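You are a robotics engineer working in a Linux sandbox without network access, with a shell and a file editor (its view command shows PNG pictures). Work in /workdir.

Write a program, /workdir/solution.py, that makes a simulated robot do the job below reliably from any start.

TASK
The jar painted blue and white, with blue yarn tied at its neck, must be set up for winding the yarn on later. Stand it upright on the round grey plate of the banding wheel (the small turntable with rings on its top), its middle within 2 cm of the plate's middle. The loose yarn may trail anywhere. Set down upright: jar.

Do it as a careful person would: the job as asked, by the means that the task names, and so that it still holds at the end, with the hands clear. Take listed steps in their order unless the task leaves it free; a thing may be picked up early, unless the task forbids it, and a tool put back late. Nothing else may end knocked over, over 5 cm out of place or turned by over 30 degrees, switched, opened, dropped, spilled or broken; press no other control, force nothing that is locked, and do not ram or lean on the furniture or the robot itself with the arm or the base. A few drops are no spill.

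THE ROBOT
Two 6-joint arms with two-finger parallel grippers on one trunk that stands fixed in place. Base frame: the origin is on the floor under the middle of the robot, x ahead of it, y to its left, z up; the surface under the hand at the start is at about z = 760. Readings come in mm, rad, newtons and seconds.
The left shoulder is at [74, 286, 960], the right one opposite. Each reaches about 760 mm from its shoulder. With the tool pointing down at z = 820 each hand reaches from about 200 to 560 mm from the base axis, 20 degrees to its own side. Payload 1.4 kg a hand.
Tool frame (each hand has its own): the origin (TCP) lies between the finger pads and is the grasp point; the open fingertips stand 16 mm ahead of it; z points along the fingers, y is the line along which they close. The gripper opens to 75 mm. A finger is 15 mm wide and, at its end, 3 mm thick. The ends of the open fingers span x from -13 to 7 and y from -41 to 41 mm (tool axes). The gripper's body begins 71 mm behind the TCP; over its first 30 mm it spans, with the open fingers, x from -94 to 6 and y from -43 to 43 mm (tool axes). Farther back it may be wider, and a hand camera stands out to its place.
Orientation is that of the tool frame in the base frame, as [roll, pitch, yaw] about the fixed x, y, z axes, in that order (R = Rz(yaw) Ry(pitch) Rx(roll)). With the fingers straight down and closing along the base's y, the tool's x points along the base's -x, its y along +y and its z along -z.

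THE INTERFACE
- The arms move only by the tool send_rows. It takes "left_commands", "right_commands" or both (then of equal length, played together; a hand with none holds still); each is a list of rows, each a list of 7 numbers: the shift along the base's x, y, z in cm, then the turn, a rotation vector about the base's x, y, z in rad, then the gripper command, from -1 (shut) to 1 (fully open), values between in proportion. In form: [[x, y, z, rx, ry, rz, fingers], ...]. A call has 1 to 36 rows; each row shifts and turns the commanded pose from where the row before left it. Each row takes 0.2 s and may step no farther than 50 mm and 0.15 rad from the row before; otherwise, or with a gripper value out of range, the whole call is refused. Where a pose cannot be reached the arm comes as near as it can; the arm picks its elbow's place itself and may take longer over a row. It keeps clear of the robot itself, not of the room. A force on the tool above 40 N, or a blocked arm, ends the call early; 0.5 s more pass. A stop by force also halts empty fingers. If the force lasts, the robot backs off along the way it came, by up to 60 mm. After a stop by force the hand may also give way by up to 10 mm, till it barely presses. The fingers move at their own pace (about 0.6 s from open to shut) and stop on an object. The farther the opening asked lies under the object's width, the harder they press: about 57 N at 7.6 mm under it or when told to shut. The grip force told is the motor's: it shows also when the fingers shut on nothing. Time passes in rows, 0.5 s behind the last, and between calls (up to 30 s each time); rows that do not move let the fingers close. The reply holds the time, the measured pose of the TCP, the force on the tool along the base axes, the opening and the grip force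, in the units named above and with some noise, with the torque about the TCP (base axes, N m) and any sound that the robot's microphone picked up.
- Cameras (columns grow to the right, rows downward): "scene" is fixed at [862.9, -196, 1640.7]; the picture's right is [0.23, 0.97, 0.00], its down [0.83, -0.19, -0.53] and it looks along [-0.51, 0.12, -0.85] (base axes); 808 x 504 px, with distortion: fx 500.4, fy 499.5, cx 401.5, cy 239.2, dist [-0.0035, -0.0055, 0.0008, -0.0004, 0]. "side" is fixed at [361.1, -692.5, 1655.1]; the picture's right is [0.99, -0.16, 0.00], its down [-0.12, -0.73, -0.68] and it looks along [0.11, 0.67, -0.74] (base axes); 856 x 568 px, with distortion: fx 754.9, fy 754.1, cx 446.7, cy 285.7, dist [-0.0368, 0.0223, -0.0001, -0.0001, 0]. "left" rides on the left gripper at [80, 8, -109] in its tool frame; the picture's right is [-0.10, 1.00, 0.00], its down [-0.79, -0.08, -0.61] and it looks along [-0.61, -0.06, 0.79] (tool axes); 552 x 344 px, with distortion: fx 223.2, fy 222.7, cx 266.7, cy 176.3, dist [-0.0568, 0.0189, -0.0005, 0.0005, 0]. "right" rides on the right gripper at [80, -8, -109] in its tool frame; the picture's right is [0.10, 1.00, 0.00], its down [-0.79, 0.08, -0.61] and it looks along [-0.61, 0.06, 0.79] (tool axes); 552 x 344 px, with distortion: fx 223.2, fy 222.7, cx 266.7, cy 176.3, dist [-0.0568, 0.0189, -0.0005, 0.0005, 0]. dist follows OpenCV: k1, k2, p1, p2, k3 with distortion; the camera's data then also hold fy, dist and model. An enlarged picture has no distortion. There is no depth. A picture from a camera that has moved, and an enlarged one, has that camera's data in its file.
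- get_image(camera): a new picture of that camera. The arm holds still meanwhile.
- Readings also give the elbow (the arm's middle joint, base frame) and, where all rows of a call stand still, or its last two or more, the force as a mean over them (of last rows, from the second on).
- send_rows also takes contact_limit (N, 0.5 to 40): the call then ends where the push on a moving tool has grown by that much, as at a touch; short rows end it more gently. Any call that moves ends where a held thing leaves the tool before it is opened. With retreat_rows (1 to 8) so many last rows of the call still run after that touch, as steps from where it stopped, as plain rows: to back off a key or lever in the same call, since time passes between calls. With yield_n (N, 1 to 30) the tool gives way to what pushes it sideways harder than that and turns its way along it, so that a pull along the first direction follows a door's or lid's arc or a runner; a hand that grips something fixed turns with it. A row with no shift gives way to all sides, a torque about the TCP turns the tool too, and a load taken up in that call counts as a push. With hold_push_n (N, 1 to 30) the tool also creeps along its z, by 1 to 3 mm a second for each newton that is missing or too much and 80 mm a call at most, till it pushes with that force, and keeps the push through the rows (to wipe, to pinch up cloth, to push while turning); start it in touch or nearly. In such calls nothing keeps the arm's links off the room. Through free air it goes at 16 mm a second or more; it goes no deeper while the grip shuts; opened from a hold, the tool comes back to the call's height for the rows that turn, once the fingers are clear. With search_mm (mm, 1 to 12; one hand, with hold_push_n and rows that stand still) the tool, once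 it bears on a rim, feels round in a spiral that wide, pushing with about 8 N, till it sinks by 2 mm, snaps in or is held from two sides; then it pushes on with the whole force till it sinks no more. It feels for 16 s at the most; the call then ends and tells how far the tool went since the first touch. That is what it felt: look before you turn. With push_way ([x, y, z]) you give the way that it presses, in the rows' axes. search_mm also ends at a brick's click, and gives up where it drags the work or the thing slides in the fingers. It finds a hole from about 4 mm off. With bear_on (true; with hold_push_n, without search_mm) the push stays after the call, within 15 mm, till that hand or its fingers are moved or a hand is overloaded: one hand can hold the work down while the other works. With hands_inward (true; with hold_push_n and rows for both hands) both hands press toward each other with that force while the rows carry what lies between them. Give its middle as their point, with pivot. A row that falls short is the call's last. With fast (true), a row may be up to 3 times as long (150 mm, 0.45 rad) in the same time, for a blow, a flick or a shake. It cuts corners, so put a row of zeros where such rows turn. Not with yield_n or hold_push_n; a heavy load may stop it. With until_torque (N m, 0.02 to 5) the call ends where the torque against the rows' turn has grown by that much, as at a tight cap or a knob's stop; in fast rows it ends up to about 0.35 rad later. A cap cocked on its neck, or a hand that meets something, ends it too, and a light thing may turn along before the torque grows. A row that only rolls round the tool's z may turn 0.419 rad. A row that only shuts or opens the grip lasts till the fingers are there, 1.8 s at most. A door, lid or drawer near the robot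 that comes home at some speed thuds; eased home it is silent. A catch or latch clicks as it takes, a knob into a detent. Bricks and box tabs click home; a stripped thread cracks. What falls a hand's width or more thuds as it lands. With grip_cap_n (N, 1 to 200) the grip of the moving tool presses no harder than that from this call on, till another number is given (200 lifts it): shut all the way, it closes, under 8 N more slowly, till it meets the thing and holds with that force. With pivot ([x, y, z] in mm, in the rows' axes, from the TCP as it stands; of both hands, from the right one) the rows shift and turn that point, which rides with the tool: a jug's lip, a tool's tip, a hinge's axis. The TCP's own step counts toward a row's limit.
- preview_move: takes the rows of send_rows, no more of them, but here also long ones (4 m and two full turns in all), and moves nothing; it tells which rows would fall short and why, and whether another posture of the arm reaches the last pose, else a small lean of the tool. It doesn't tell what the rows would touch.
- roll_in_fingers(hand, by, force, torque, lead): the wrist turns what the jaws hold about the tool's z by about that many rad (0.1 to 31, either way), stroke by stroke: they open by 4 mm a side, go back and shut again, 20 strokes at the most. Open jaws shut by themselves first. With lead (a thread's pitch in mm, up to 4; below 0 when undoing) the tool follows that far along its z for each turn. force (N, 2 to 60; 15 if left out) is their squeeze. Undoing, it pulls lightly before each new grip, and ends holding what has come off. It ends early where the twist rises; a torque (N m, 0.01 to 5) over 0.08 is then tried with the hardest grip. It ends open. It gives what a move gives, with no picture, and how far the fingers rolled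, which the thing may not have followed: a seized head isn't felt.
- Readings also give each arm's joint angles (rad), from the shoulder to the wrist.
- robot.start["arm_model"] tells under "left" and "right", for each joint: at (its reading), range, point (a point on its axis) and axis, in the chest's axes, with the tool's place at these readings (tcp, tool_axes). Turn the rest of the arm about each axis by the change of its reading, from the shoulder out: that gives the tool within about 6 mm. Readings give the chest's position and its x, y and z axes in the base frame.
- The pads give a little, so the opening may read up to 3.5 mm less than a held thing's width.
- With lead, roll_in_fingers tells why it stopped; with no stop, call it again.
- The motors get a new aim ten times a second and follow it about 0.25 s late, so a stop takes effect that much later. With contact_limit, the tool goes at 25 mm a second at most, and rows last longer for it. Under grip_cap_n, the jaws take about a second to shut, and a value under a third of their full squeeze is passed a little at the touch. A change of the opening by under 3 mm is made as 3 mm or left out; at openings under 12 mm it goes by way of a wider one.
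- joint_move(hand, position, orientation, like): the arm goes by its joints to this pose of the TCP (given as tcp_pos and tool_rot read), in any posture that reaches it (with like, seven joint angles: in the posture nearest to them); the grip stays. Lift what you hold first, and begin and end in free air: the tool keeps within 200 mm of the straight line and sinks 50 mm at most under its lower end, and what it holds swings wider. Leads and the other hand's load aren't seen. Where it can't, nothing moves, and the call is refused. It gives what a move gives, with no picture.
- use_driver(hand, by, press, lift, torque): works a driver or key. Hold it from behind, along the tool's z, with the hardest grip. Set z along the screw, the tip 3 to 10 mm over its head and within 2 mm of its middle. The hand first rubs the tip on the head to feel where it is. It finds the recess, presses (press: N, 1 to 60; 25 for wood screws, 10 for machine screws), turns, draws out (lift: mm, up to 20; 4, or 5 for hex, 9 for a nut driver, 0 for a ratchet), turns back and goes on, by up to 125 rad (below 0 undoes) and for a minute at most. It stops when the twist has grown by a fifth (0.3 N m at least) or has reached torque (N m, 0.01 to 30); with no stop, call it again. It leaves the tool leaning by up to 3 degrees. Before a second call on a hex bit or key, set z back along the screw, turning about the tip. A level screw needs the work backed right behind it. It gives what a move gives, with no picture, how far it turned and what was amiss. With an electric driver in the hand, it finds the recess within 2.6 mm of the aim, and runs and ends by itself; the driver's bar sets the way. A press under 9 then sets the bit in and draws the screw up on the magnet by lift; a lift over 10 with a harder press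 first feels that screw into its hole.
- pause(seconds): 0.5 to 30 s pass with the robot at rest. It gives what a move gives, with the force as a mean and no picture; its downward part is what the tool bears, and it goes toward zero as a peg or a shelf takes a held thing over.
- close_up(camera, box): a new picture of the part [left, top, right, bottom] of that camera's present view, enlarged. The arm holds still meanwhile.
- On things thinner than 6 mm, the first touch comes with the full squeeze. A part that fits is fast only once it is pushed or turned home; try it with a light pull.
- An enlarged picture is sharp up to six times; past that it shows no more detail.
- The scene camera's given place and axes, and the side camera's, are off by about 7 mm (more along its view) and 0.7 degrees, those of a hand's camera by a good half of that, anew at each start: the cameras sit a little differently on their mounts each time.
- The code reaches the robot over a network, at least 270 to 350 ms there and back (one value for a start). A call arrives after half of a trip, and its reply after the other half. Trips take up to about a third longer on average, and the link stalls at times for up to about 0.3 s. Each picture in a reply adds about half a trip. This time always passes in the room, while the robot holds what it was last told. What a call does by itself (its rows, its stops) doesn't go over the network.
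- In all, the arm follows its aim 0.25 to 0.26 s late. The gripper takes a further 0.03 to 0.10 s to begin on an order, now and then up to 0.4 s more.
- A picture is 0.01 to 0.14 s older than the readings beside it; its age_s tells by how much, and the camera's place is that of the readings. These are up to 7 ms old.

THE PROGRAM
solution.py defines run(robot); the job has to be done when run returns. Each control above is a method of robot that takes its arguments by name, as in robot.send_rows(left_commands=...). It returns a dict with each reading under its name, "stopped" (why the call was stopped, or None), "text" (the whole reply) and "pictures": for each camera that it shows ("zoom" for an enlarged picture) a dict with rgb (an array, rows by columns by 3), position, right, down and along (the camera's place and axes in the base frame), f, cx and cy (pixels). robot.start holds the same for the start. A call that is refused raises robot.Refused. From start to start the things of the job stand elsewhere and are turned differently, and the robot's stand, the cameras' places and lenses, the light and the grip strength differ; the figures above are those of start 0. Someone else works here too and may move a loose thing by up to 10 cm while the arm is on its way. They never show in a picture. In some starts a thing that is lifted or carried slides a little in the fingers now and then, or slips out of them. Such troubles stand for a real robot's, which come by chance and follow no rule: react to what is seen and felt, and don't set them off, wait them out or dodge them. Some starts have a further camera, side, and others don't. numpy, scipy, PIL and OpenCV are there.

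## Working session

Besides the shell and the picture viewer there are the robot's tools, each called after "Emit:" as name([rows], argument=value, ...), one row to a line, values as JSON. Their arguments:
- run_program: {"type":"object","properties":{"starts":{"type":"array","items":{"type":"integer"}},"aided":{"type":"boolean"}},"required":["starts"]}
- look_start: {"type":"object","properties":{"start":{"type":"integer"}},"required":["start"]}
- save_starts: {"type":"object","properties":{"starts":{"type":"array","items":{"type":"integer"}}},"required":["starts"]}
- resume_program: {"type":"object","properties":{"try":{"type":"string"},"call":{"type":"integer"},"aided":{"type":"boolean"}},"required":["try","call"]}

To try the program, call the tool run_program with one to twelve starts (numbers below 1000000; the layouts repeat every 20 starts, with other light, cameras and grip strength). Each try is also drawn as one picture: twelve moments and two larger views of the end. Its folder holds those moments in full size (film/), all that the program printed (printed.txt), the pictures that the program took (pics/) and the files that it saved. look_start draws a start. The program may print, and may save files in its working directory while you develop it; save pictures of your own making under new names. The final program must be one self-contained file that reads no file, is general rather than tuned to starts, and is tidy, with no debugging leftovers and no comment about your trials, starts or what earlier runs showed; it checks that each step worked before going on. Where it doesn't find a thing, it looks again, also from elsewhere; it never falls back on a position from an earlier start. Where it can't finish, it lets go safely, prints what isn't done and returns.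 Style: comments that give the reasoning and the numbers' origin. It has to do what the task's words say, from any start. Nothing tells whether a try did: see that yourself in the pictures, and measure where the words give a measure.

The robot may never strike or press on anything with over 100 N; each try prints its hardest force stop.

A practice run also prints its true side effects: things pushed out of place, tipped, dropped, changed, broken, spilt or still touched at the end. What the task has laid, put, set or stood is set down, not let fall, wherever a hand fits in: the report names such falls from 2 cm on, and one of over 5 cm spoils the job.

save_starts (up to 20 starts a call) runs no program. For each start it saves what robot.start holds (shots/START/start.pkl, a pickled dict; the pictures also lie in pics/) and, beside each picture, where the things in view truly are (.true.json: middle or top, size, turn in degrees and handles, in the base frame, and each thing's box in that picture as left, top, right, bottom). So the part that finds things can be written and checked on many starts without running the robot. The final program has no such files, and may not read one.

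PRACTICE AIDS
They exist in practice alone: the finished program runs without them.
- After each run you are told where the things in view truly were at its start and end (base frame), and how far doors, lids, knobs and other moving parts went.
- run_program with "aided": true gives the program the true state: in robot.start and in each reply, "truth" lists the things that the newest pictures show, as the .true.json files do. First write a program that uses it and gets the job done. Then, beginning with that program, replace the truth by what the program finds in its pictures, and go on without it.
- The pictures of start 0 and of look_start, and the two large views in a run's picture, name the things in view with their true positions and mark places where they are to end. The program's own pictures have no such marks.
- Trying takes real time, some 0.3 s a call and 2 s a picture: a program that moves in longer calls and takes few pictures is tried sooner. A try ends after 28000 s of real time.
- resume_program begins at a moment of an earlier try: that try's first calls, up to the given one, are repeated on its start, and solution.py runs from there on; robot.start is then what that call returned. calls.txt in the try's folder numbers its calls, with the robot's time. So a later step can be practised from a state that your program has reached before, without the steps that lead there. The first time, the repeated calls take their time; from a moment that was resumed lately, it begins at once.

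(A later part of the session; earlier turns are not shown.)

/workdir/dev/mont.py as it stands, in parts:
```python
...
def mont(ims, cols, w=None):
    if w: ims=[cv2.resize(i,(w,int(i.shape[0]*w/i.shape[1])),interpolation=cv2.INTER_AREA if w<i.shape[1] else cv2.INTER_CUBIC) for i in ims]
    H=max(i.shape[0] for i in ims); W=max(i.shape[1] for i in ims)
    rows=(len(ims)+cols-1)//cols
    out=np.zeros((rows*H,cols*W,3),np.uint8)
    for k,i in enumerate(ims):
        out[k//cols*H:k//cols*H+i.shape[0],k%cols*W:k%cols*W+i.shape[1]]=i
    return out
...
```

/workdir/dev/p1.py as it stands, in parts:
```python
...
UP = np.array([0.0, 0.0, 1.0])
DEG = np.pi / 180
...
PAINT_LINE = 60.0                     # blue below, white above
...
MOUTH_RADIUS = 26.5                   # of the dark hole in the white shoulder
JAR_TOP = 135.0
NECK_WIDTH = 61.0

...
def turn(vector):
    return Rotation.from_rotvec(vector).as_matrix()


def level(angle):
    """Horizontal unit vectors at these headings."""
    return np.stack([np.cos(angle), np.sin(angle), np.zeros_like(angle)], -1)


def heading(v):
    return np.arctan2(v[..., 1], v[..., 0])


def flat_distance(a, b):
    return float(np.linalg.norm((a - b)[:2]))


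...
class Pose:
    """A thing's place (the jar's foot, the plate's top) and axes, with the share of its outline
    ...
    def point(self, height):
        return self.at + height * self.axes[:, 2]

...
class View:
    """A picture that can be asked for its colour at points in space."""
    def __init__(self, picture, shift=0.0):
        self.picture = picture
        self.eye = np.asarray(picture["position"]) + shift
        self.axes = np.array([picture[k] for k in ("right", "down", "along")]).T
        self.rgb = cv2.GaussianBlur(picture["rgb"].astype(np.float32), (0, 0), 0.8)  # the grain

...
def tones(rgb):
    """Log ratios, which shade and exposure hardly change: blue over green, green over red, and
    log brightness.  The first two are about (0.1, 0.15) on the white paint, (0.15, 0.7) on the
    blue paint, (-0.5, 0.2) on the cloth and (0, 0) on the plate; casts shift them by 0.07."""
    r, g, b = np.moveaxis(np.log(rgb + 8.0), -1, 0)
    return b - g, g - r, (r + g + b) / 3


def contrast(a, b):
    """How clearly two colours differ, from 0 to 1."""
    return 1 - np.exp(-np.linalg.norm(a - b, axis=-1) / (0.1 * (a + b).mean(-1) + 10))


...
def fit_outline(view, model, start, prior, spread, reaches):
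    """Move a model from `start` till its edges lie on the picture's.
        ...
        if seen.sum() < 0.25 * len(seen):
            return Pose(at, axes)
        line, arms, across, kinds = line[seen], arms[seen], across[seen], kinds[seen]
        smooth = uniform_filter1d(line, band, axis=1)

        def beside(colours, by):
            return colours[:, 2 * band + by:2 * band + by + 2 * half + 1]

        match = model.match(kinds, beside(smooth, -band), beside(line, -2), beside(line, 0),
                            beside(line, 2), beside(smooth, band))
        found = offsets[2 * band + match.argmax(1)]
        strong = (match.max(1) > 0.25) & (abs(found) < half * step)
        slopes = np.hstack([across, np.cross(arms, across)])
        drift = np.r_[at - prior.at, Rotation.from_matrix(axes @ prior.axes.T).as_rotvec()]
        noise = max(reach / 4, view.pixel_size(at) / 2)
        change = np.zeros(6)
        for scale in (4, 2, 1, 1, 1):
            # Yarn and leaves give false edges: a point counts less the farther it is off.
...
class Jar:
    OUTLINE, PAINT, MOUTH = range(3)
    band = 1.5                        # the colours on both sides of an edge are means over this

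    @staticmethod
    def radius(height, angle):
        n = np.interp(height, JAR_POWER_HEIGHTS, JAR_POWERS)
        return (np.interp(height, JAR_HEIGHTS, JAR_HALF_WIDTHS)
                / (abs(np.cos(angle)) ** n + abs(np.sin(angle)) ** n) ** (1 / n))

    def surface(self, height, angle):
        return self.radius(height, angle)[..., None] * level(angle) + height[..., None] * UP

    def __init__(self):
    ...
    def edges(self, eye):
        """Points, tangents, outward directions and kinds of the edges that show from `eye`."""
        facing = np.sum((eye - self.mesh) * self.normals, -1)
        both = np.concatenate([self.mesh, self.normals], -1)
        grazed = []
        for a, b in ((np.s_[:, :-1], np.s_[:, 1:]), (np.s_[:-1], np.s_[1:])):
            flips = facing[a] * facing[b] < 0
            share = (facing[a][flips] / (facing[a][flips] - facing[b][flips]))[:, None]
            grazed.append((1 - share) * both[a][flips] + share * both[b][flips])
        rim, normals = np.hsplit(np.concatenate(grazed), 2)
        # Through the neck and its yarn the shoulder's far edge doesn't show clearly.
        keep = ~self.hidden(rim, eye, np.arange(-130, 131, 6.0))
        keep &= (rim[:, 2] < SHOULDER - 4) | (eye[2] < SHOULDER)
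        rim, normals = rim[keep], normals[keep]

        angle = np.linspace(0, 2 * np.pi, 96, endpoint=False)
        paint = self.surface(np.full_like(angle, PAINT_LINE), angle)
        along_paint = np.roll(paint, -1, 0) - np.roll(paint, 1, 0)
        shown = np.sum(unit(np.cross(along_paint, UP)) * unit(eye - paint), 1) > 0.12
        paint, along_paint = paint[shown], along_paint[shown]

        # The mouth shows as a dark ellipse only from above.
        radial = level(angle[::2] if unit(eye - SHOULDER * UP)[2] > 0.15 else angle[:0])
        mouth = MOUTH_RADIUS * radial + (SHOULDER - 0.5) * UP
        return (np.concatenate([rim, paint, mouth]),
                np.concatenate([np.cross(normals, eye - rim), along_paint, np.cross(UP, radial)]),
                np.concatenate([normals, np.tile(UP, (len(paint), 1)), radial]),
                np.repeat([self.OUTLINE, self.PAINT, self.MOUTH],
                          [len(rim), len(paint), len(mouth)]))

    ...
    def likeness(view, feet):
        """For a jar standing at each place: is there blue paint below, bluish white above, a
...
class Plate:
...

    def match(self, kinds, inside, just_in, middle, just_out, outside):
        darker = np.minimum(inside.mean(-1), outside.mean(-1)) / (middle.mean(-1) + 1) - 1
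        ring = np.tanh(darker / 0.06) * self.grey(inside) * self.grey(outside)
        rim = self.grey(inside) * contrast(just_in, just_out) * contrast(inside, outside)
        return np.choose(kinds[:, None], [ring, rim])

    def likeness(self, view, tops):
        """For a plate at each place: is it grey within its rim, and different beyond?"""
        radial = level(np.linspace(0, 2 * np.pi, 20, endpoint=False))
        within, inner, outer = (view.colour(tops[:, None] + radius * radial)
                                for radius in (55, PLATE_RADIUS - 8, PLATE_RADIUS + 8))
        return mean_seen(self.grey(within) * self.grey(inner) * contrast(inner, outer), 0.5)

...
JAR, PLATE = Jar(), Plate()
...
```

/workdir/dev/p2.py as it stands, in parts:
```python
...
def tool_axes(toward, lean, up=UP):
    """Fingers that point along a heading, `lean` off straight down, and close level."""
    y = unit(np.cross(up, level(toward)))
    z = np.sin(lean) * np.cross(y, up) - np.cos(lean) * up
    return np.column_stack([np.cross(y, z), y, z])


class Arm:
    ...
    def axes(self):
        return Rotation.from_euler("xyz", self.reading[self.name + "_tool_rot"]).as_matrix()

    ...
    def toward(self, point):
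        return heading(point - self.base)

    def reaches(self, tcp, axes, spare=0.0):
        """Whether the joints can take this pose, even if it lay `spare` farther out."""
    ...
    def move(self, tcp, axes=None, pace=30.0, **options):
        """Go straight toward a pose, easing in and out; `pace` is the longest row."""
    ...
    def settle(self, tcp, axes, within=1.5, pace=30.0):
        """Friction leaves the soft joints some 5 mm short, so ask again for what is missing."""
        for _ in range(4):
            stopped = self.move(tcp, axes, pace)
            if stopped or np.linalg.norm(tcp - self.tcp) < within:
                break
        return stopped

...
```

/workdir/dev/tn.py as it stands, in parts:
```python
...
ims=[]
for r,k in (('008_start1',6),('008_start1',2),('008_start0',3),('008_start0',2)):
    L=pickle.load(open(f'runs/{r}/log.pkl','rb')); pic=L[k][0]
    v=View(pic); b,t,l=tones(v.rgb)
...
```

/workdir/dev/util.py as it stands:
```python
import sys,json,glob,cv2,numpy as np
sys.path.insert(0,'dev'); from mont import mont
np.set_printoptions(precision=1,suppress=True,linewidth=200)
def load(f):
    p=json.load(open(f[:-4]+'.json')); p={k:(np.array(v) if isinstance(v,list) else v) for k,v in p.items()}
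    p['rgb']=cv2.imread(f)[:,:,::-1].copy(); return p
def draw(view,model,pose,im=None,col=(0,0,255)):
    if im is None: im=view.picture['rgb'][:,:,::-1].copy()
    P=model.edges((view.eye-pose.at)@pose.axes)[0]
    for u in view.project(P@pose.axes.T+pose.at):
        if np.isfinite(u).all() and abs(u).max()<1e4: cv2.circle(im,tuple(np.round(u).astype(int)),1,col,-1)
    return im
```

View /workdir/dev/m1.png

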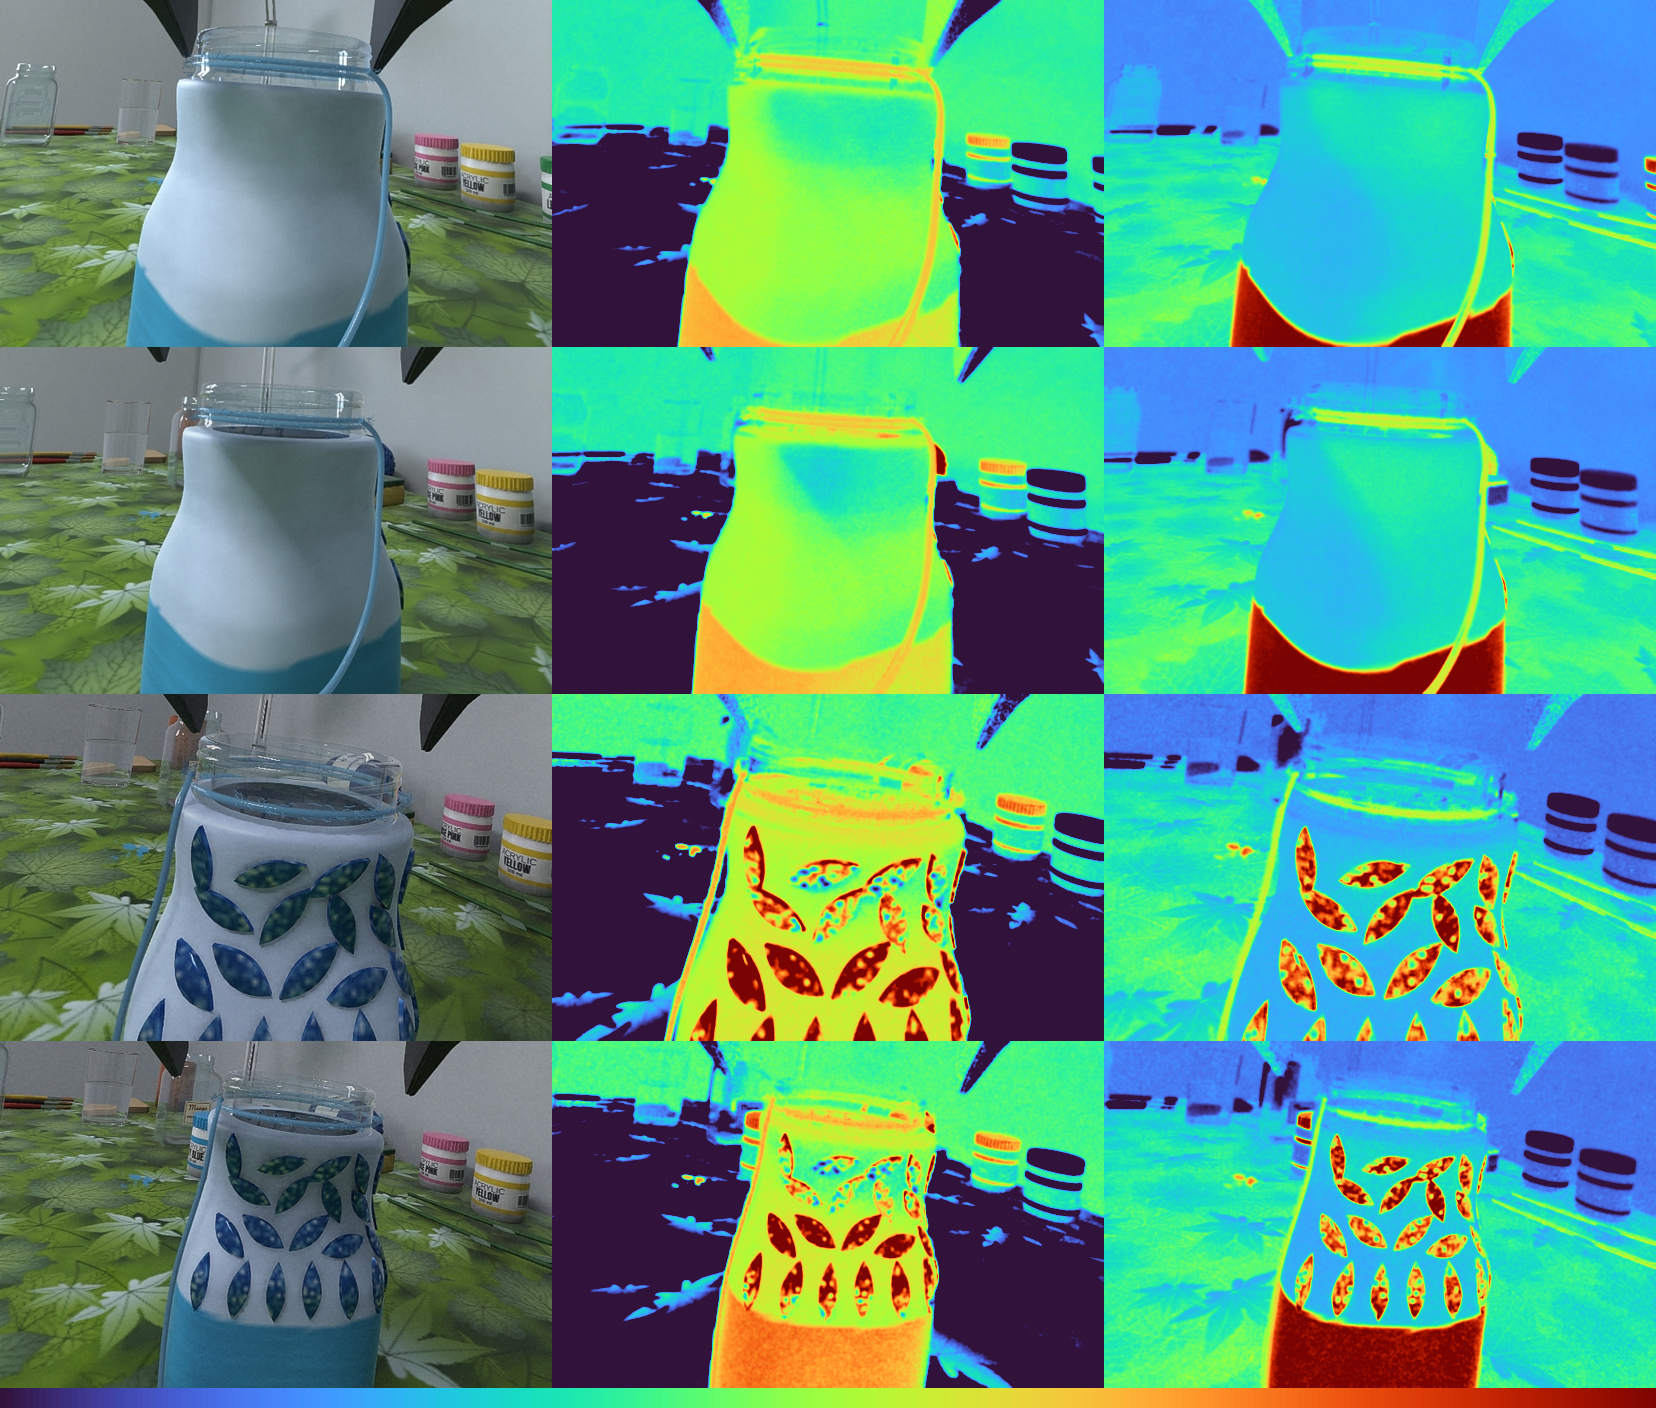

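```bash
cd /workdir; cp dev/p1.py dev/p1_old.py; python - <<'E'
s=open('dev/p1.py').read()
s=s.replace("""    OUTLINE, PAINT, MOUTH = range(3)""","""    WHITE, BLUE, PAINT, MOUTH, YARN = range(5)""")
s=s.replace("""JAR_TOP = 135.0
""","""YARN_HEIGHT, YARN_RADIUS = 125.5, 31.5   # the two turns that are tied round the neck
JAR_TOP = 135.0
""")
old=s[s.index("        return (np.concatenate([rim, paint, mouth]),"):s.index("    @staticmethod\n    def likeness(view, feet):")]
new='''
        # Of the yarn round the neck, only the near side is seen without glass before it.
        near = level(heading(eye) + np.linspace(-60, 60, 25) * DEG)
        yarn = YARN_RADIUS * near + YARN_HEIGHT * UP
        return (np.concatenate([rim, paint, mouth, yarn]),
                np.concatenate([np.cross(normals, eye - rim), along_paint,
                                np.cross(UP, radial), np.cross(UP, near)]),
                np.concatenate([normals, np.tile(UP, (len(paint), 1)), radial,
                                np.tile(UP, (len(yarn), 1))]),
                np.r_[np.where(rim[:, 2] > PAINT_LINE, self.WHITE, self.BLUE),
                      np.repeat([self.PAINT, self.MOUTH, self.YARN],
                                [len(paint), len(mouth), len(yarn)])])

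    def match(self, kinds, inside, just_in, middle, just_out, outside):
        """How well each place on the search lines looks like its kind of edge.  The broad colours
        choose the edge, the sharp change between them places it."""
        blue_in, teal_in, light_in = tones(inside[0])
        blue_out, teal_out, light_out = tones(outside[0])
        sharp = contrast(just_in, just_out)
        # The jar is bluer than all that lies behind it, even a grey wall.
        outline = (expit((blue_in + 0.02) / 0.03) * expit((blue_in - blue_out - 0.03) / 0.02)
                   * expit((0.1 - blue_out) / 0.03) * sharp)
        # Yarn that hangs beside the jar lies between its two paints in tone.
        white = outline * expit((0.32 - teal_in) / 0.03)
        blue = outline * expit((teal_in - 0.48) / 0.04)
        paint = (expit((teal_in - teal_out - 0.2) / 0.04) * expit(blue_out / 0.03)
                 * expit((light_out - light_in) / 0.05) * sharp)
        mouth = (expit((light_out - light_in - 0.1) / 0.05) * expit((blue_out + 0.03) / 0.03)
                 * expit((blue_in + 0.1) / 0.03) * sharp)
        blue_on, teal_on, _ = tones(middle)
        ridge = teal_on - (tones(inside[1])[1] + tones(outside[1])[1]) / 2
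        yarn = np.tanh(ridge / 0.2) * expit((blue_on - 0.08) / 0.03) * expit((0.6 - teal_on) / 0.04)
        return np.choose(kinds[:, None], [white, blue, paint, mouth, yarn])

'''
s=s.replace(old,new)
s=s.replace("""        match = model.match(kinds, beside(smooth, -band), beside(line, -2), beside(line, 0),
                            beside(line, 2), beside(smooth, band))""","""        match = model.match(kinds, (beside(smooth, -band), beside(smooth, -2 * band)),
                            beside(line, -2), beside(smooth, 0) if model.__class__.__name__=='Jar' else beside(line, 0),
                            beside(line, 2), (beside(smooth, band), beside(smooth, 2 * band)))""")
s=s.replace("""    def match(self, kinds, inside, just_in, middle, just_out, outside):
        darker""","""    def match(self, kinds, inside, just_in, middle, just_out, outside):
        inside, outside = inside[0], outside[0]
        darker""")
open('dev/p1.py','w').write(s)
E
cat > dev/t3.py <<'E'
from util import *; from p1 import *; import pickle,time
from scipy.spatial.transform import Rotation
rng=np.random.default_rng(0)
ims=[]
for r,ks in (('008_start1',range(0,8)),('008_start0',range(0,12)),('007_start0',range(0,4))):
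    L=pickle.load(open(f'runs/{r}/log.pkl','rb'))
    ref=Pose(L[1][4],L[1][5])
    for k in ks:
        if k>=len(L): continue
        pic,eye,a0,A0,a,A,sup,tcp,TA=L[k]; v=View(pic,eye-pic['position'])
        res=[]
        for i in range(6):
            ax=turn(rng.normal(size=3)*[1,1,3]*DEG)@ref.axes
            g=Pose(ref.point(128)+rng.normal(size=3)*4-128*ax[:,2],ax)
            f=fit_outline(v,JAR,g,g,(15,15,3*DEG,5*DEG),(14,10,7,5,4,3,2))
            res.append(f)
        b=max(res,key=lambda f:f.support)
        N=np.array([f.point(128) for f in res])
        print(r,k,'neck',b.point(128),'sd',N.std(0),'tilt',b.axes[:2,2]/DEG,'sup',np.round([f.support*100 for f in res]),'yaw %.0f'%(heading(b.axes[:,0])/DEG))
        im=draw(v,JAR,b)[::-1,::-1].copy(); cv2.putText(im,f'{r} {k} {b.support:.2f}',(5,18),0,0.6,(0,255,255),2); ims.append(im)
cv2.imwrite('dev/m1.png',mont(ims[:8]+ims[8:12]+ims[-4:],4,480))
E
python dev/t3.py
```

```text
008_start1 0 neck [767.5 -82.2 901.7] sd [0. 0. 0.] tilt [-3.1  0.4] sup [76. 77. 78. 75. 77. 77.] yaw 58
008_start1 1 neck [759.9 -85.1 902.3] sd [0.1 0.1 0.1] tilt [-3.5  0.4] sup [75. 74. 74. 74. 75. 74.] yaw 58
008_start1 2 neck [759.3 -84.2 901.9] sd [0.3 0.2 0.1] tilt [-3.4  0.3] sup [79. 78. 77. 77. 74. 76.] yaw 57
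008_start1 3 neck [771.1 -79.7 918.7] sd [0.3 0.2 0.3] tilt [-4.1  0.6] sup [73. 71. 77. 76. 71. 74.] yaw 55
008_start1 4 neck [764.6 -81.6 901.9] sd [0.3 0.1 0.1] tilt [-4.3 -0.2] sup [81. 81. 80. 80. 81. 82.] yaw 57
008_start1 5 neck [764.2 -82.3 897.9] sd [0.3 0.2 0.1] tilt [-3.7 -0. ] sup [76. 75. 82. 77. 78. 78.] yaw 54
008_start1 6 neck [765.2 -83.5 902.3] sd [0.5 0.2 0.2] tilt [-4.3 -0.8] sup [79. 79. 79. 78. 80. 66.] yaw 59
008_start1 7 neck [761.9 -69.2 901.4] sd [1.1 0.5 0.2] tilt [-3.9  0.4] sup [78. 70. 72. 77. 74. 70.] yaw 58
008_start0 0 neck [ 717.1 -220.   886. ] sd [0.5 0.2 0.1] tilt [ 0.8 -1.9] sup [72. 71. 70. 64. 71. 69.] yaw 20
008_start0 1 neck [ 718.4 -218.5  885.2] sd [1.4 0.4 0.8] tilt [-0.1 -2.7] sup [66. 71. 72. 63. 66. 71.] yaw 24
008_start0 2 neck [ 720.1 -219.1  884.3] sd [1.8 0.4 1.1] tilt [ 1.7 -2.5] sup [63. 60. 59. 61. 62. 63.] yaw 25
008_start0 3 neck [ 712.7 -219.4  886.8] sd [0.1 0.1 0. ] tilt [-0.2 -2.9] sup [79. 81. 74. 80. 77. 76.] yaw 20
008_start0 4 neck [ 713.  -220.7  886.5] sd [0.1 0.1 0. ] tilt [-0.4 -2.6] sup [74. 73. 74. 74. 72. 69.] yaw 24
008_start0 5 neck [ 713.1 -220.8  886.5] sd [0.5 0.1 0.1] tilt [-0.4 -2.8] sup [72. 76. 70. 72. 73. 71.] yaw 21
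008_start0 6 neck [ 713.4 -220.4  886.9] sd [0.3 0.2 0.4] tilt [-0.2 -2.6] sup [72. 70. 70. 72. 69. 74.] yaw 20
008_start0 7 neck [ 713.5 -222.3  885.8] sd [0.7 0.2 0.3] tilt [ 0.6 -2.2] sup [62. 63. 67. 67. 62. 66.] yaw 20
008_start0 8 neck [ 713.5 -221.4  885.6] sd [0.7 0.1 0.3] tilt [ 1.2 -2. ] sup [69. 72. 63. 68. 67. 68.] yaw 21
008_start0 9 neck [ 716.1 -221.   885. ] sd [1.4 0.1 0.5] tilt [ 1.6 -2.4] sup [70. 73. 73. 67. 72. 70.] yaw 28
008_start0 10 neck [ 714.4 -221.8  885.8] sd [1.2 0.3 0.6] tilt [ 0.1 -2.5] sup [65. 70. 69. 68. 69. 67.] yaw 25
008_start0 11 neck [ 714.7 -221.4  886.2] sd [0.7 0.1 0.6] tilt [ 0.3 -2.1] sup [69. 68. 72. 67. 70. 68.] yaw 24
007_start0 0 neck [ 717.3 -220.3  885.6] sd [0.3 0.1 0.1] tilt [ 0.7 -2. ] sup [67. 71. 69. 68. 69. 70.] yaw 21
007_start0 1 neck [ 722.7 -218.9  883. ] sd [1.9 0.4 1.1] tilt [ 2.7 -2.2] sup [65. 63. 67. 65. 65. 65.] yaw 22
007_start0 2 neck [ 720.6 -218.9  883.9] sd [0.2 0.1 0. ] tilt [ 2.8 -2.4] sup [68. 66. 65. 66. 65. 62.] yaw 28
007_start0 3 neck [ 712.8 -217.4  885.5] sd [1.2 0.4 0.5] tilt [ 1.7 -2.3] sup [78. 73. 71. 64. 76. 75.] yaw 23
```

View /workdir/dev/m1.png

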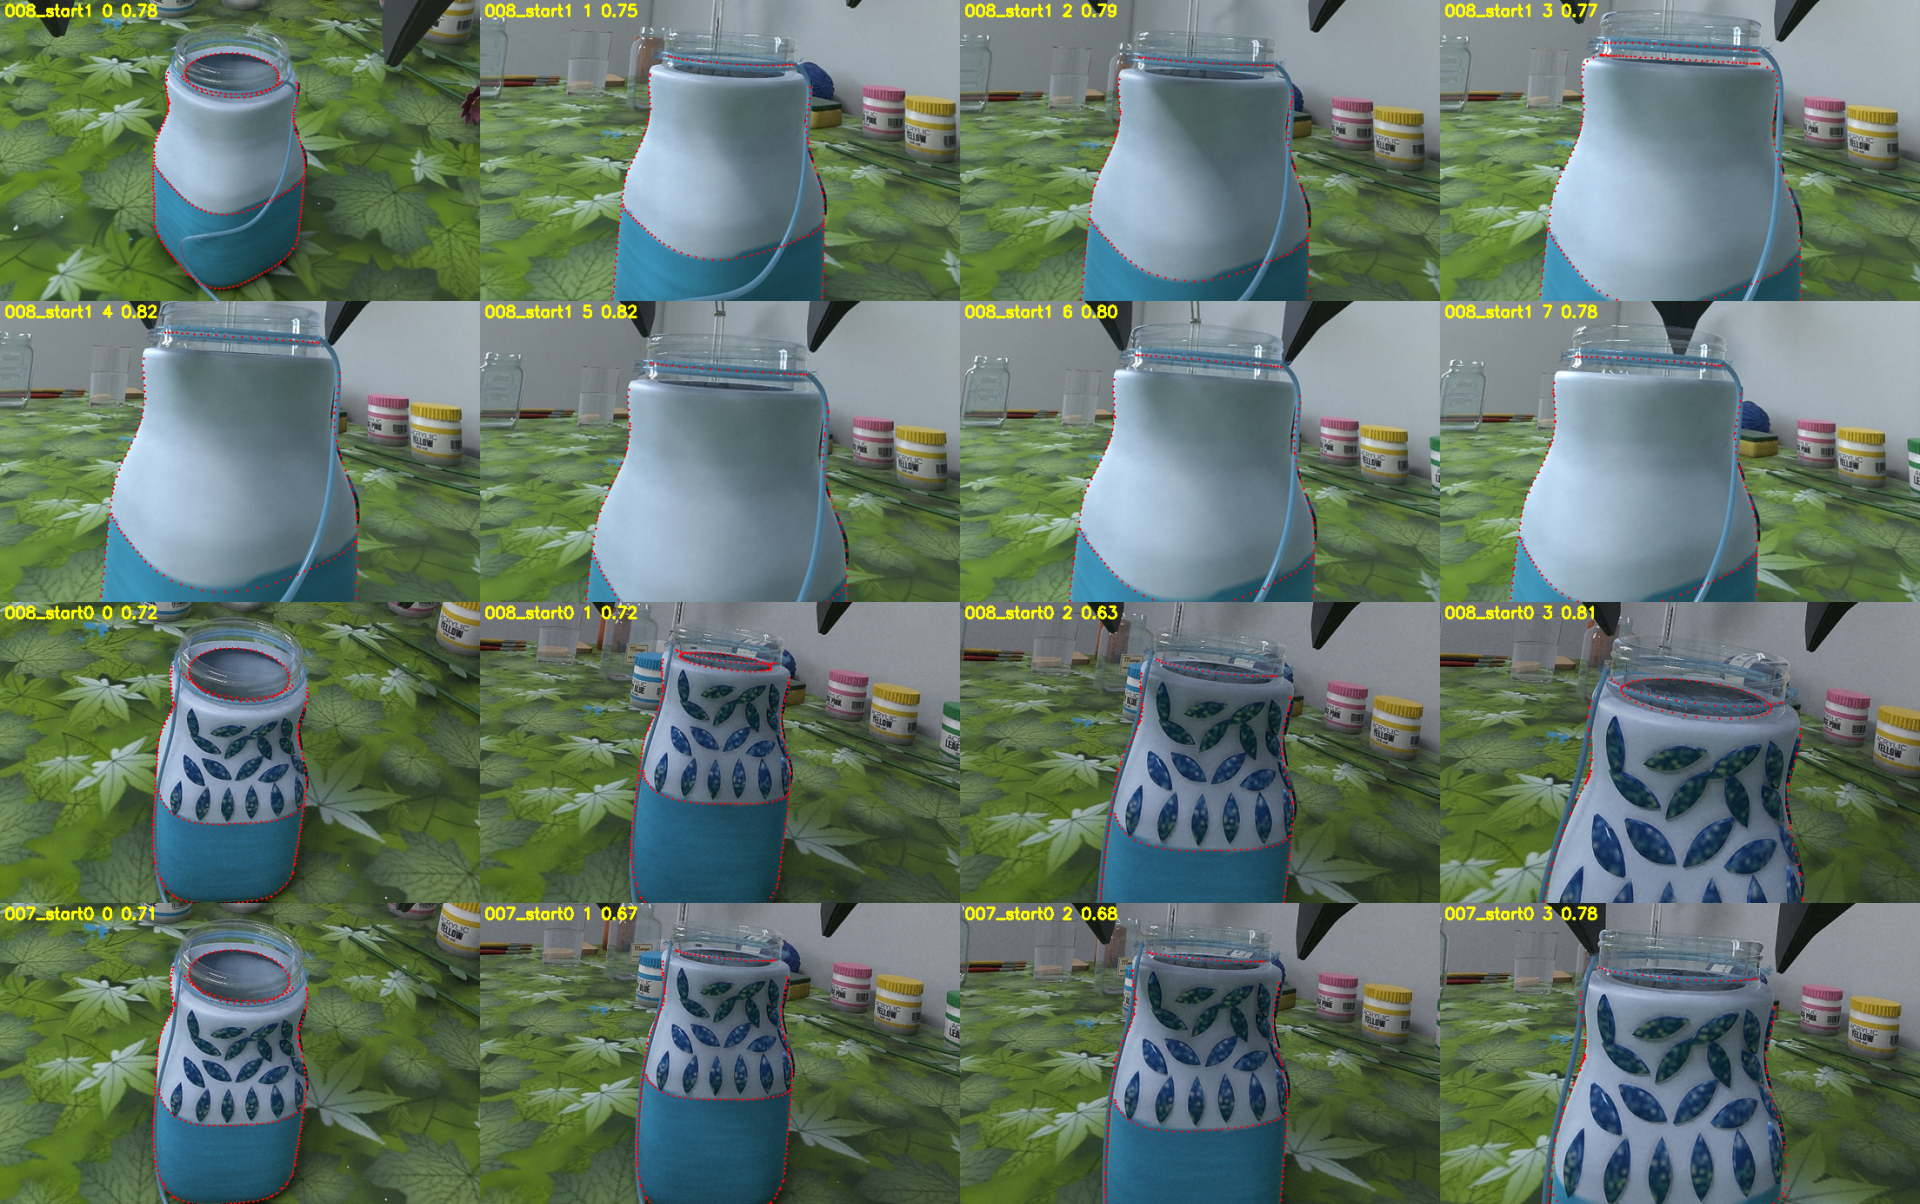

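```bash
cd /workdir; cat > dev/t4.py <<'E'
from util import *; from p1 import *; import pickle,time
for r in ('008_start1','008_start0'):
    L=pickle.load(open(f'runs/{r}/log.pkl','rb'))
    for k,(pic,eye,a0,A0,a,A,sup,tcp,TA) in enumerate(L):
        C=np.array([pic[x] for x in ('right','down','along')]).T
        print(r,k,'cam in tool',(pic['position']-tcp)@TA,'along',np.round(pic['along']@TA*57.3,1),'tcp',tcp,'lean %.1f'%(np.arccos(-TA[2,2])/DEG),'age',pic.get('age_s'))
E
python dev/t4.py; sed -n 10,60p runs/008_start1/calls.txt | cut -c1-200
```

```text
008_start1 0 cam in tool [  80.2   -8.  -109.9] along [-35.    3.5  45.2] tcp [ 584.6 -141.8 1004.1] lean 35.4 age 0.042
008_start1 1 cam in tool [  79.8   -7.6 -109.9] along [-34.9   3.4  45.3] tcp [ 683.5 -110.5  931.7] lean 65.0 age 0.028
008_start1 2 cam in tool [  80.4   -8.  -109.8] along [-35.    3.3  45.2] tcp [713.6 -98.7 922.9] lean 64.8 age 0.015
008_start1 3 cam in tool [  76.    -8.2 -112.4] along [-35.    3.4  45.2] tcp [755.3 -84.2 927.1] lean 66.5 age 0.014
008_start1 4 cam in tool [  89.3   -8.1 -111.9] along [-33.2   3.4  46.5] tcp [754.  -84.6 922.9] lean 65.7 age 0.02
008_start1 5 cam in tool [  82.8   -6.7 -110.3] along [-34.4   3.5  45.7] tcp [754.4 -86.4 919.3] lean 65.5 age 0.033
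008_start1 6 cam in tool [  80.4   -8.3 -110.2] along [-34.9   3.4  45.3] tcp [753.1 -85.4 912. ] lean 64.5 age 0.036
008_start1 7 cam in tool [  80.6   -8.2 -109.8] along [-35.    3.4  45.2] tcp [754.4 -85.  912.9] lean 65.0 age 0.028
008_start1 8 cam in tool [  80.2   -8.  -109.8] along [-35.    3.4  45.3] tcp [753.8 -84.8 909.7] lean 64.9 age 0.027
008_start1 9 cam in tool [  80.    -8.  -109.9] along [-35.    3.4  45.3] tcp [752.8 -87.7 908.1] lean 64.2 age 0.039
008_start1 10 cam in tool [  80.2   -7.8 -109.8] along [-35.    3.4  45.3] tcp [755.8 -83.7 918.3] lean 66.2 age 0.028
008_start1 11 cam in tool [  80.3   -8.  -109.8] along [-35.    3.4  45.3] tcp [751.  -81.8 905.9] lean 63.9 age 0.028
008_start0 0 cam in tool [  80.2   -7.9 -109.5] along [-34.9   3.3  45.3] tcp [ 569.1 -243.5 1003.2] lean 35.1 age 0.079
008_start0 1 cam in tool [  80.4   -7.6 -109.6] along [-35.    3.3  45.3] tcp [ 620.6 -227.2  916.9] lean 55.1 age 0.067
008_start0 2 cam in tool [  80.    -7.9 -109.7] along [-34.9   3.5  45.3] tcp [ 667.6 -225.3  909.3] lean 54.9 age 0.08
008_start0 3 cam in tool [  80.    -8.1 -109.8] along [-34.9   3.5  45.3] tcp [ 713.6 -221.   910.5] lean 54.9 age 0.067
008_start0 4 cam in tool [  80.3   -7.8 -109.7] along [-34.9   3.4  45.3] tcp [ 713.3 -221.2  906. ] lean 55.0 age 0.092
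008_start0 5 cam in tool [  80.3   -7.8 -109.9] along [-34.9   3.4  45.3] tcp [ 713.4 -221.   905.9] lean 55.0 age 0.063
008_start0 6 cam in tool [  80.4   -7.7 -109.7] along [-34.9   3.4  45.3] tcp [ 713.2 -220.6  902.9] lean 54.9 age 0.073
008_start0 7 cam in tool [  79.9   -8.2 -110. ] along [-34.9   3.5  45.3] tcp [ 713.7 -221.8  901.1] lean 55.1 age 0.078
008_start0 8 cam in tool [  80.2   -7.9 -109.7] along [-34.9   3.4  45.3] tcp [ 713.6 -221.   900.5] lean 54.9 age 0.065
008_start0 9 cam in tool [  79.9   -7.8 -109.9] along [-34.9   3.3  45.4] tcp [ 713.9 -220.6  895.9] lean 55.2 age 0.075
008_start0 10 cam in tool [  80.2   -7.9 -109.5] along [-34.9   3.4  45.3] tcp [ 713.9 -221.4  896.1] lean 55.2 age 0.083
008_start0 11 cam in tool [  80.1   -7.7 -109.7] along [-34.9   3.4  45.3] tcp [ 714.5 -221.2  895.1] lean 55.4 age 0.081
10 22.3 s send_rows
11 22.7 s close_up
12 25.2 s send_rows
13 26.4 s send_rows
14 27.8 s send_rows
15 29.1 s send_rows
16 29.4 s close_up
17 31.0 s send_rows
18 32.1 s send_rows
19 33.4 s send_rows
20 34.6 s send_rows
21 36.3 s send_rows
22 36.7 s close_up
23 38.5 s send_rows
24 39.6 s send_rows
25 40.7 s send_rows
26 41.8 s send_rows
27 42.9 s send_rows
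28 44.5 s send_rows
29 44.9 s close_up
30 46.8 s send_rows
31 48.1 s send_rows
32 49.2 s send_rows
33 50.5 s send_rows
34 51.6 s send_rows
35 53.3 s send_rows
36 53.7 s close_up
37 55.6 s send_rows
38 56.8 s send_rows
39 58.3 s send_rows
40 59.6 s send_rows
41 60.7 s send_rows
42 62.6 s send_rows
43 63.0 s close_up
44 69.4 s send_rows
45 70.8 s send_rows
46 71.9 s send_rows
47 73.0 s send_rows
48 74.0 s send_rows
49 75.9 s send_rows
50 76.3 s close_up
51 82.8 s send_rows
52 84.3 s send_rows
53 86.2 s send_rows
54 87.4 s send_rows
55 88.8 s send_rows
56 90.8 s send_rows
57 91.2 s close_up
58 97.7 s send_rows
59 99.2 s send_rows
60 101.5 s send_rows
```

```bash
cd /workdir; cat > dev/p3y.py <<'E'

np.set_printoptions(precision=1, suppress=True, linewidth=200)
def run(robot):
    arm = Arm(robot, 'right')
    h = 0.3
    for lean, z in ((70, 960),):
        A = tool_axes(h, lean * DEG)
        P = lambda r: np.r_[arm.base[:2], z] + r * level(np.array(h))
        rmax = max(r for r in range(600, 800, 2) if arm.reaches(P(r), A))
        print('lean', lean, 'rmax', rmax)
        arm.move(P(rmax - 100), A)
        for spare in (50, 35, 25, 18, 12, 8, 4, 0, -4, -8):
            arm.settle(P(rmax - spare), A, 1.0, 10)
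            T = [arm.tcp - P(rmax - spare)]
            for i in range(4):
                arm.reading = robot.pause(seconds=0.5); T.append(arm.tcp - P(rmax - spare))
            T = np.array(T)
            print(spare, 'dr', T @ level(np.array(h)), 'dz', T[:, 2], np.round(np.array(arm.reading['right_joint angles']) / DEG), arm.reading['stopped'])
E
cat dev/p1.py dev/p2.py dev/p3y.py > solution.py
cat > dev/t5.py <<'E'
from util import *; import pickle
exec(open('dev/p1.py').read()+open('dev/p2.py').read())
class R: pass
for s in range(20):
    r=R(); r.start=pickle.load(open(f'shots/{s}/start.pkl','rb'))
    T={}
    for f in glob.glob(f'shots/{s}/pics/*.true.json'):
        t=json.load(open(f)); t=t['things'] if isinstance(t,dict) and 'things' in t else t
        for x in t: T[x['name']+('T' if 'top' in x else '')]=x
    jar=np.array(T['leaf-patterned jar']['centre']); pl=np.array(T['banding wheelT']['top'])
    out=[]
    for n in ('left','right'):
        a=Arm(r,n); h=a.toward(jar); ls=[]
        for spare in (5,15,30):
            ok=None
            for lean in np.arange(40,101,2.5):
                A=tool_axes(h,lean*DEG); p=np.r_[jar[:2],885]+6*level(h)-A@[6,0,16]
                if a.reaches(p,A,spare): ok=lean;break
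            ls.append(ok)
        d=pl-jar; al=d@level(h); sd=d@level(h+np.pi/2)
        out.append(f'{n} {flat_distance(a.base,jar):.0f} {ls} wheel {al:.0f},{sd:.0f} wd {flat_distance(a.base,pl):.0f}')
    print(s,jar[:2],' | '.join(out))
E
python dev/t5.py
```

```text
0 [ 714. -220.] left 836 [None, None, None] wheel -384,-6 wd 452 | right 659 [np.float64(47.5), np.float64(50.0), np.float64(52.5)] wheel -273,269 wd 470
1 [763. -89.] left 803 [None, None, None] wheel -352,125 wd 469 | right 734 [np.float64(67.5), np.float64(70.0), np.float64(75.0)] wheel -156,339 wd 670
2 [764. 189.] left 713 [np.float64(60.0), np.float64(65.0), np.float64(67.5)] wheel -127,-333 wd 674 | right 857 [None, None, None] wheel -322,-153 wd 557
3 [692. 161.] left 647 [np.float64(45.0), np.float64(47.5), np.float64(50.0)] wheel -112,-312 wd 620 | right 782 [np.float64(92.5), None, None] wheel -308,-123 wd 490
4 [709. -54.] left 739 [np.float64(70.0), np.float64(72.5), np.float64(77.5)] wheel -282,-35 wd 459 | right 694 [np.float64(55.0), np.float64(57.5), np.float64(62.5)] wheel -210,191 wd 520
5 [539. -59.] left 599 [np.float64(40.0), np.float64(40.0), np.float64(40.0)] wheel -141,31 wd 459 | right 536 [np.float64(40.0), np.float64(40.0), np.float64(40.0)] wheel -35,140 wd 520
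6 [672.  13.] left 676 [np.float64(52.5), np.float64(55.0), np.float64(57.5)] wheel -204,-16 wd 473 | right 688 [np.float64(55.0), np.float64(57.5), np.float64(60.0)] wheel -137,151 wd 571
7 [ 753. -118.] left 809 [None, None, None] wheel -338,33 wd 473 | right 716 [np.float64(62.5), np.float64(65.0), np.float64(70.0)] wheel -212,265 wd 570
8 [ 599. -159.] left 708 [np.float64(60.0), np.float64(62.5), np.float64(67.5)] wheel -207,5 wd 501 | right 557 [np.float64(40.0), np.float64(40.0), np.float64(40.0)] wheel -114,172 wd 475
9 [622. -56.] left 665 [np.float64(50.0), np.float64(52.5), np.float64(55.0)] wheel -206,-6 wd 460 | right 613 [np.float64(40.0), np.float64(40.0), np.float64(42.5)] wheel -121,167 wd 520
10 [ 714. -106.] left 770 [np.float64(82.5), np.float64(90.0), None] wheel -310,-10 wd 460 | right 682 [np.float64(52.5), np.float64(55.0), np.float64(60.0)] wheel -214,225 wd 520
11 [656. -58.] left 695 [np.float64(57.5), np.float64(60.0), np.float64(62.5)] wheel -248,-65 wd 452 | right 643 [np.float64(45.0), np.float64(47.5), np.float64(50.0)] wheel -201,159 wd 470
12 [541. -49.] left 594 [np.float64(40.0), np.float64(40.0), np.float64(40.0)] wheel -136,24 wd 459 | right 543 [np.float64(40.0), np.float64(40.0), np.float64(40.0)] wheel -39,132 wd 520
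13 [537. -55.] left 595 [np.float64(40.0), np.float64(40.0), np.float64(40.0)] wheel -136,29 wd 459 | right 536 [np.float64(40.0), np.float64(40.0), np.float64(40.0)] wheel -34,135 wd 520
14 [552. -58.] left 608 [np.float64(40.0), np.float64(40.0), np.float64(42.5)] wheel -157,-25 wd 452 | right 548 [np.float64(40.0), np.float64(40.0), np.float64(40.0)] wheel -96,127 wd 470
15 [544. -34.] left 588 [np.float64(40.0), np.float64(40.0), np.float64(40.0)] wheel -138,-37 wd 452 | right 552 [np.float64(40.0), np.float64(40.0), np.float64(40.0)] wheel -94,107 wd 470
16 [583. -38.] left 623 [np.float64(40.0), np.float64(42.5), np.float64(45.0)] wheel -164,-1 wd 459 | right 585 [np.float64(40.0), np.float64(40.0), np.float64(40.0)] wheel -84,140 wd 520
17 [ 622. -119.] left 701 [np.float64(57.5), np.float64(60.0), np.float64(65.0)] wheel -249,-20 wd 452 | right 590 [np.float64(40.0), np.float64(40.0), np.float64(40.0)] wheel -161,192 wd 470
18 [672. -75.] left 718 [np.float64(62.5), np.float64(65.0), np.float64(70.0)] wheel -258,-13 wd 460 | right 652 [np.float64(45.0), np.float64(47.5), np.float64(52.5)] wheel -170,195 wd 520
19 [649. -35.] left 678 [np.float64(52.5), np.float64(55.0), np.float64(57.5)] wheel -219,-27 wd 459 | right 646 [np.float64(45.0), np.float64(47.5), np.float64(50.0)] wheel -151,161 wd 520
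```

Emit:
run_program(starts=[1], aided=true)

```text
start 1: the program ran to its end; ended at 102 s after 70 calls; force stops 0; side effects: none; picture: runs/009_start1/film.png
truly, at the start (base frame, mm): leaf-patterned jar middle [763.0, -89.0, 827.0], turned 55.0 degrees; banding wheel top [516.0, 191.0, 820.0], turned -135.0 degrees; glue gun switch middle [326.0, -508.0, 854.0], slid to 0.0 (shut 0.0, open 13.0); hot-melt rod in the glue gun middle [355.0, -558.0, 856.0], slid to 0.0 (shut 0.0, open 46.0); glue gun middle [323.0, -504.0, 808.0], turned 120.0 degrees; glue gun trigger middle [328.0, -511.0, 793.0], turned to -0.0 degrees (shut 0.0, open 22.0); wooden star middle [214.0, -379.0, 762.0], turned -110.0 degrees; pearl flower middle [339.0, -361.0, 762.0], turned 103.0 degrees; wooden heart middle [176.0, -410.0, 762.0], turned -85.0 degrees; wooden heart middle [247.0, -339.0, 762.0], turned -135.0 degrees; pearl flower middle [325.0, -347.0, 762.0], turned 18.0 degrees; pearl flower middle [310.0, -333.0, 762.0], turned -67.0 degrees; pearl flower middle [351.0, -349.0, 762.0], turned 86.0 degrees; glitter foam strip middle [390.0, -418.0, 761.0], turned -132.0 degrees; pearl flower middle [337.0, -334.0, 762.0], turned 1.0 degrees; pearl flower middle [323.0, -320.0, 762.0], turned -84.0 degrees
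truly, at the end (base frame, mm): leaf-patterned jar middle [763.0, -89.0, 827.0], turned 55.0 degrees; banding wheel top [516.0, 191.0, 820.0], turned -135.0 degrees; length of yarn middle [625.0, -31.0, 769.0]; white tea light button middle [930.0, -270.0, 779.0], slid to -0.0 (shut 0.0, open 2.0); banding wheel head middle [516.0, 191.0, 814.0], turned to -0.0 degrees (shut 0.0, open 360.0); cloth daisy middle [1041.0, -168.0, 781.0], turned -137.0 degrees; electric tea light middle [937.0, -279.0, 778.0], turned -143.0 degrees; yellow tea light button middle [860.0, -340.0, 779.0], slid to -0.0 (shut 0.0, open 2.0); pink tea light button middle [916.0, -326.0, 779.0], slid to -0.0 (shut 0.0, open 2.0); electric tea light middle [871.0, -346.0, 778.0], turned -119.0 degrees; banding wheel middle [516.0, 191.0, 781.0], turned -135.0 degrees; wooden bead middle [846.0, -419.0, 922.0], turned -135.0 degrees; electric tea light middle [925.0, -334.0, 778.0], turned -131.0 degrees; wooden bead middle [830.0, -436.0, 922.0], turned -135.0 degrees; cloth daisy middle [1084.0, -196.0, 781.0], turned -133.0 degrees; wooden bead middle [813.0, -453.0, 922.0], turned -135.0 degrees
truly, parts that move: glue gun switch slides from 0 (shut) to 13 (open) mm: 0 at the start, 0 to 0 on the way, 0 at the end; hot-melt rod in the glue gun slides from 0 (shut) to 46 (open) mm: 0 at the start, 0 to 0 on the way, 0 at the end; glue gun trigger turns from 0 (shut) to 22 (open) degrees: -0 at the start, -0 to -0 on the way, -0 at the end; banding wheel head turns from 0 (shut) to 360 (open) degrees: -0 at the start, -0 to -0 on the way, -0 at the end; yellow tea light button slides from 0 (shut) to 2 (open) mm: -0 at the start, -0 to -0 on the way, -0 at the end; white tea light button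 slides from 0 (shut) to 2 (open) mm: -0 at the start, -0 to -0 on the way, -0 at the end; pink tea light button slides from 0 (shut) to 2 (open) mm: -0 at the start, -0 to -0 on the way, -0 at the end
lean 70 rmax 732
50 dr [0.4 0.3 0.3 0.3 0.2] dz [-0.4 -0.3 -0.5 -0.6 -0.7] [17. 50.  0. 64. -4. 90.  0.] None
35 dr [-0.6 -0.6 -0.6 -0.5 -0.5] dz [-0.5 -0.4 -0.4 -0.4 -0.4] [17. 55.  0. 55.  0. 90.  0.] None
25 dr [0.3 0.3 0.3 0.3 0.4] dz [0.8 0.7 0.6 0.6 0.5] [17. 58.  0. 48.  3. 90. -0.] None
18 dr [-0.2 -0.2 -0.2 -0.1 -0.1] dz [-0.5 -0.5 -0.4 -0.4 -0.4] [17. 61.  0. 44.  5. 90.  0.] None
12 dr [-0.3 -0.4 -0.4 -0.4 -0.4] dz [-5.2 -5.6 -5.6 -5.6 -5.6] [17. 65.  0. 37.  9. 90.  0.] None
8 dr [0.1 0.1 0.1 0.1 0.1] dz [-3.3 -3.3 -3.3 -3.3 -3.2] [17. 67.  0. 33. 11. 90.  0.] None
4 dr [0.2 0.3 0.3 0.3 0.4] dz [-0.5 -0.3 -0.3 -0.2 -0.2] [17. 69.  0. 27. 13. 90. -0.] None
0 dr [-0.1  0.2  0.2  0.3  0.3] dz [0.4 2.5 2.6 2.6 2.7] [17. 74.  0. 19. 17. 90. -0.] None
-4 dr [-5.  -5.5 -5.5 -5.5 -5.5] dz [-7.2 -9.1 -9.3 -9.4 -9.5] [17. 76.  0. 16. 20. 89.  0.] None
-8 dr [-7.5 -7.5 -7.5 -7.5 -7.5] dz [-2.4 -2.4 -2.4 -2.5 -2.5] [17. 74.  0. 18. 17. 90.  0.] None
```

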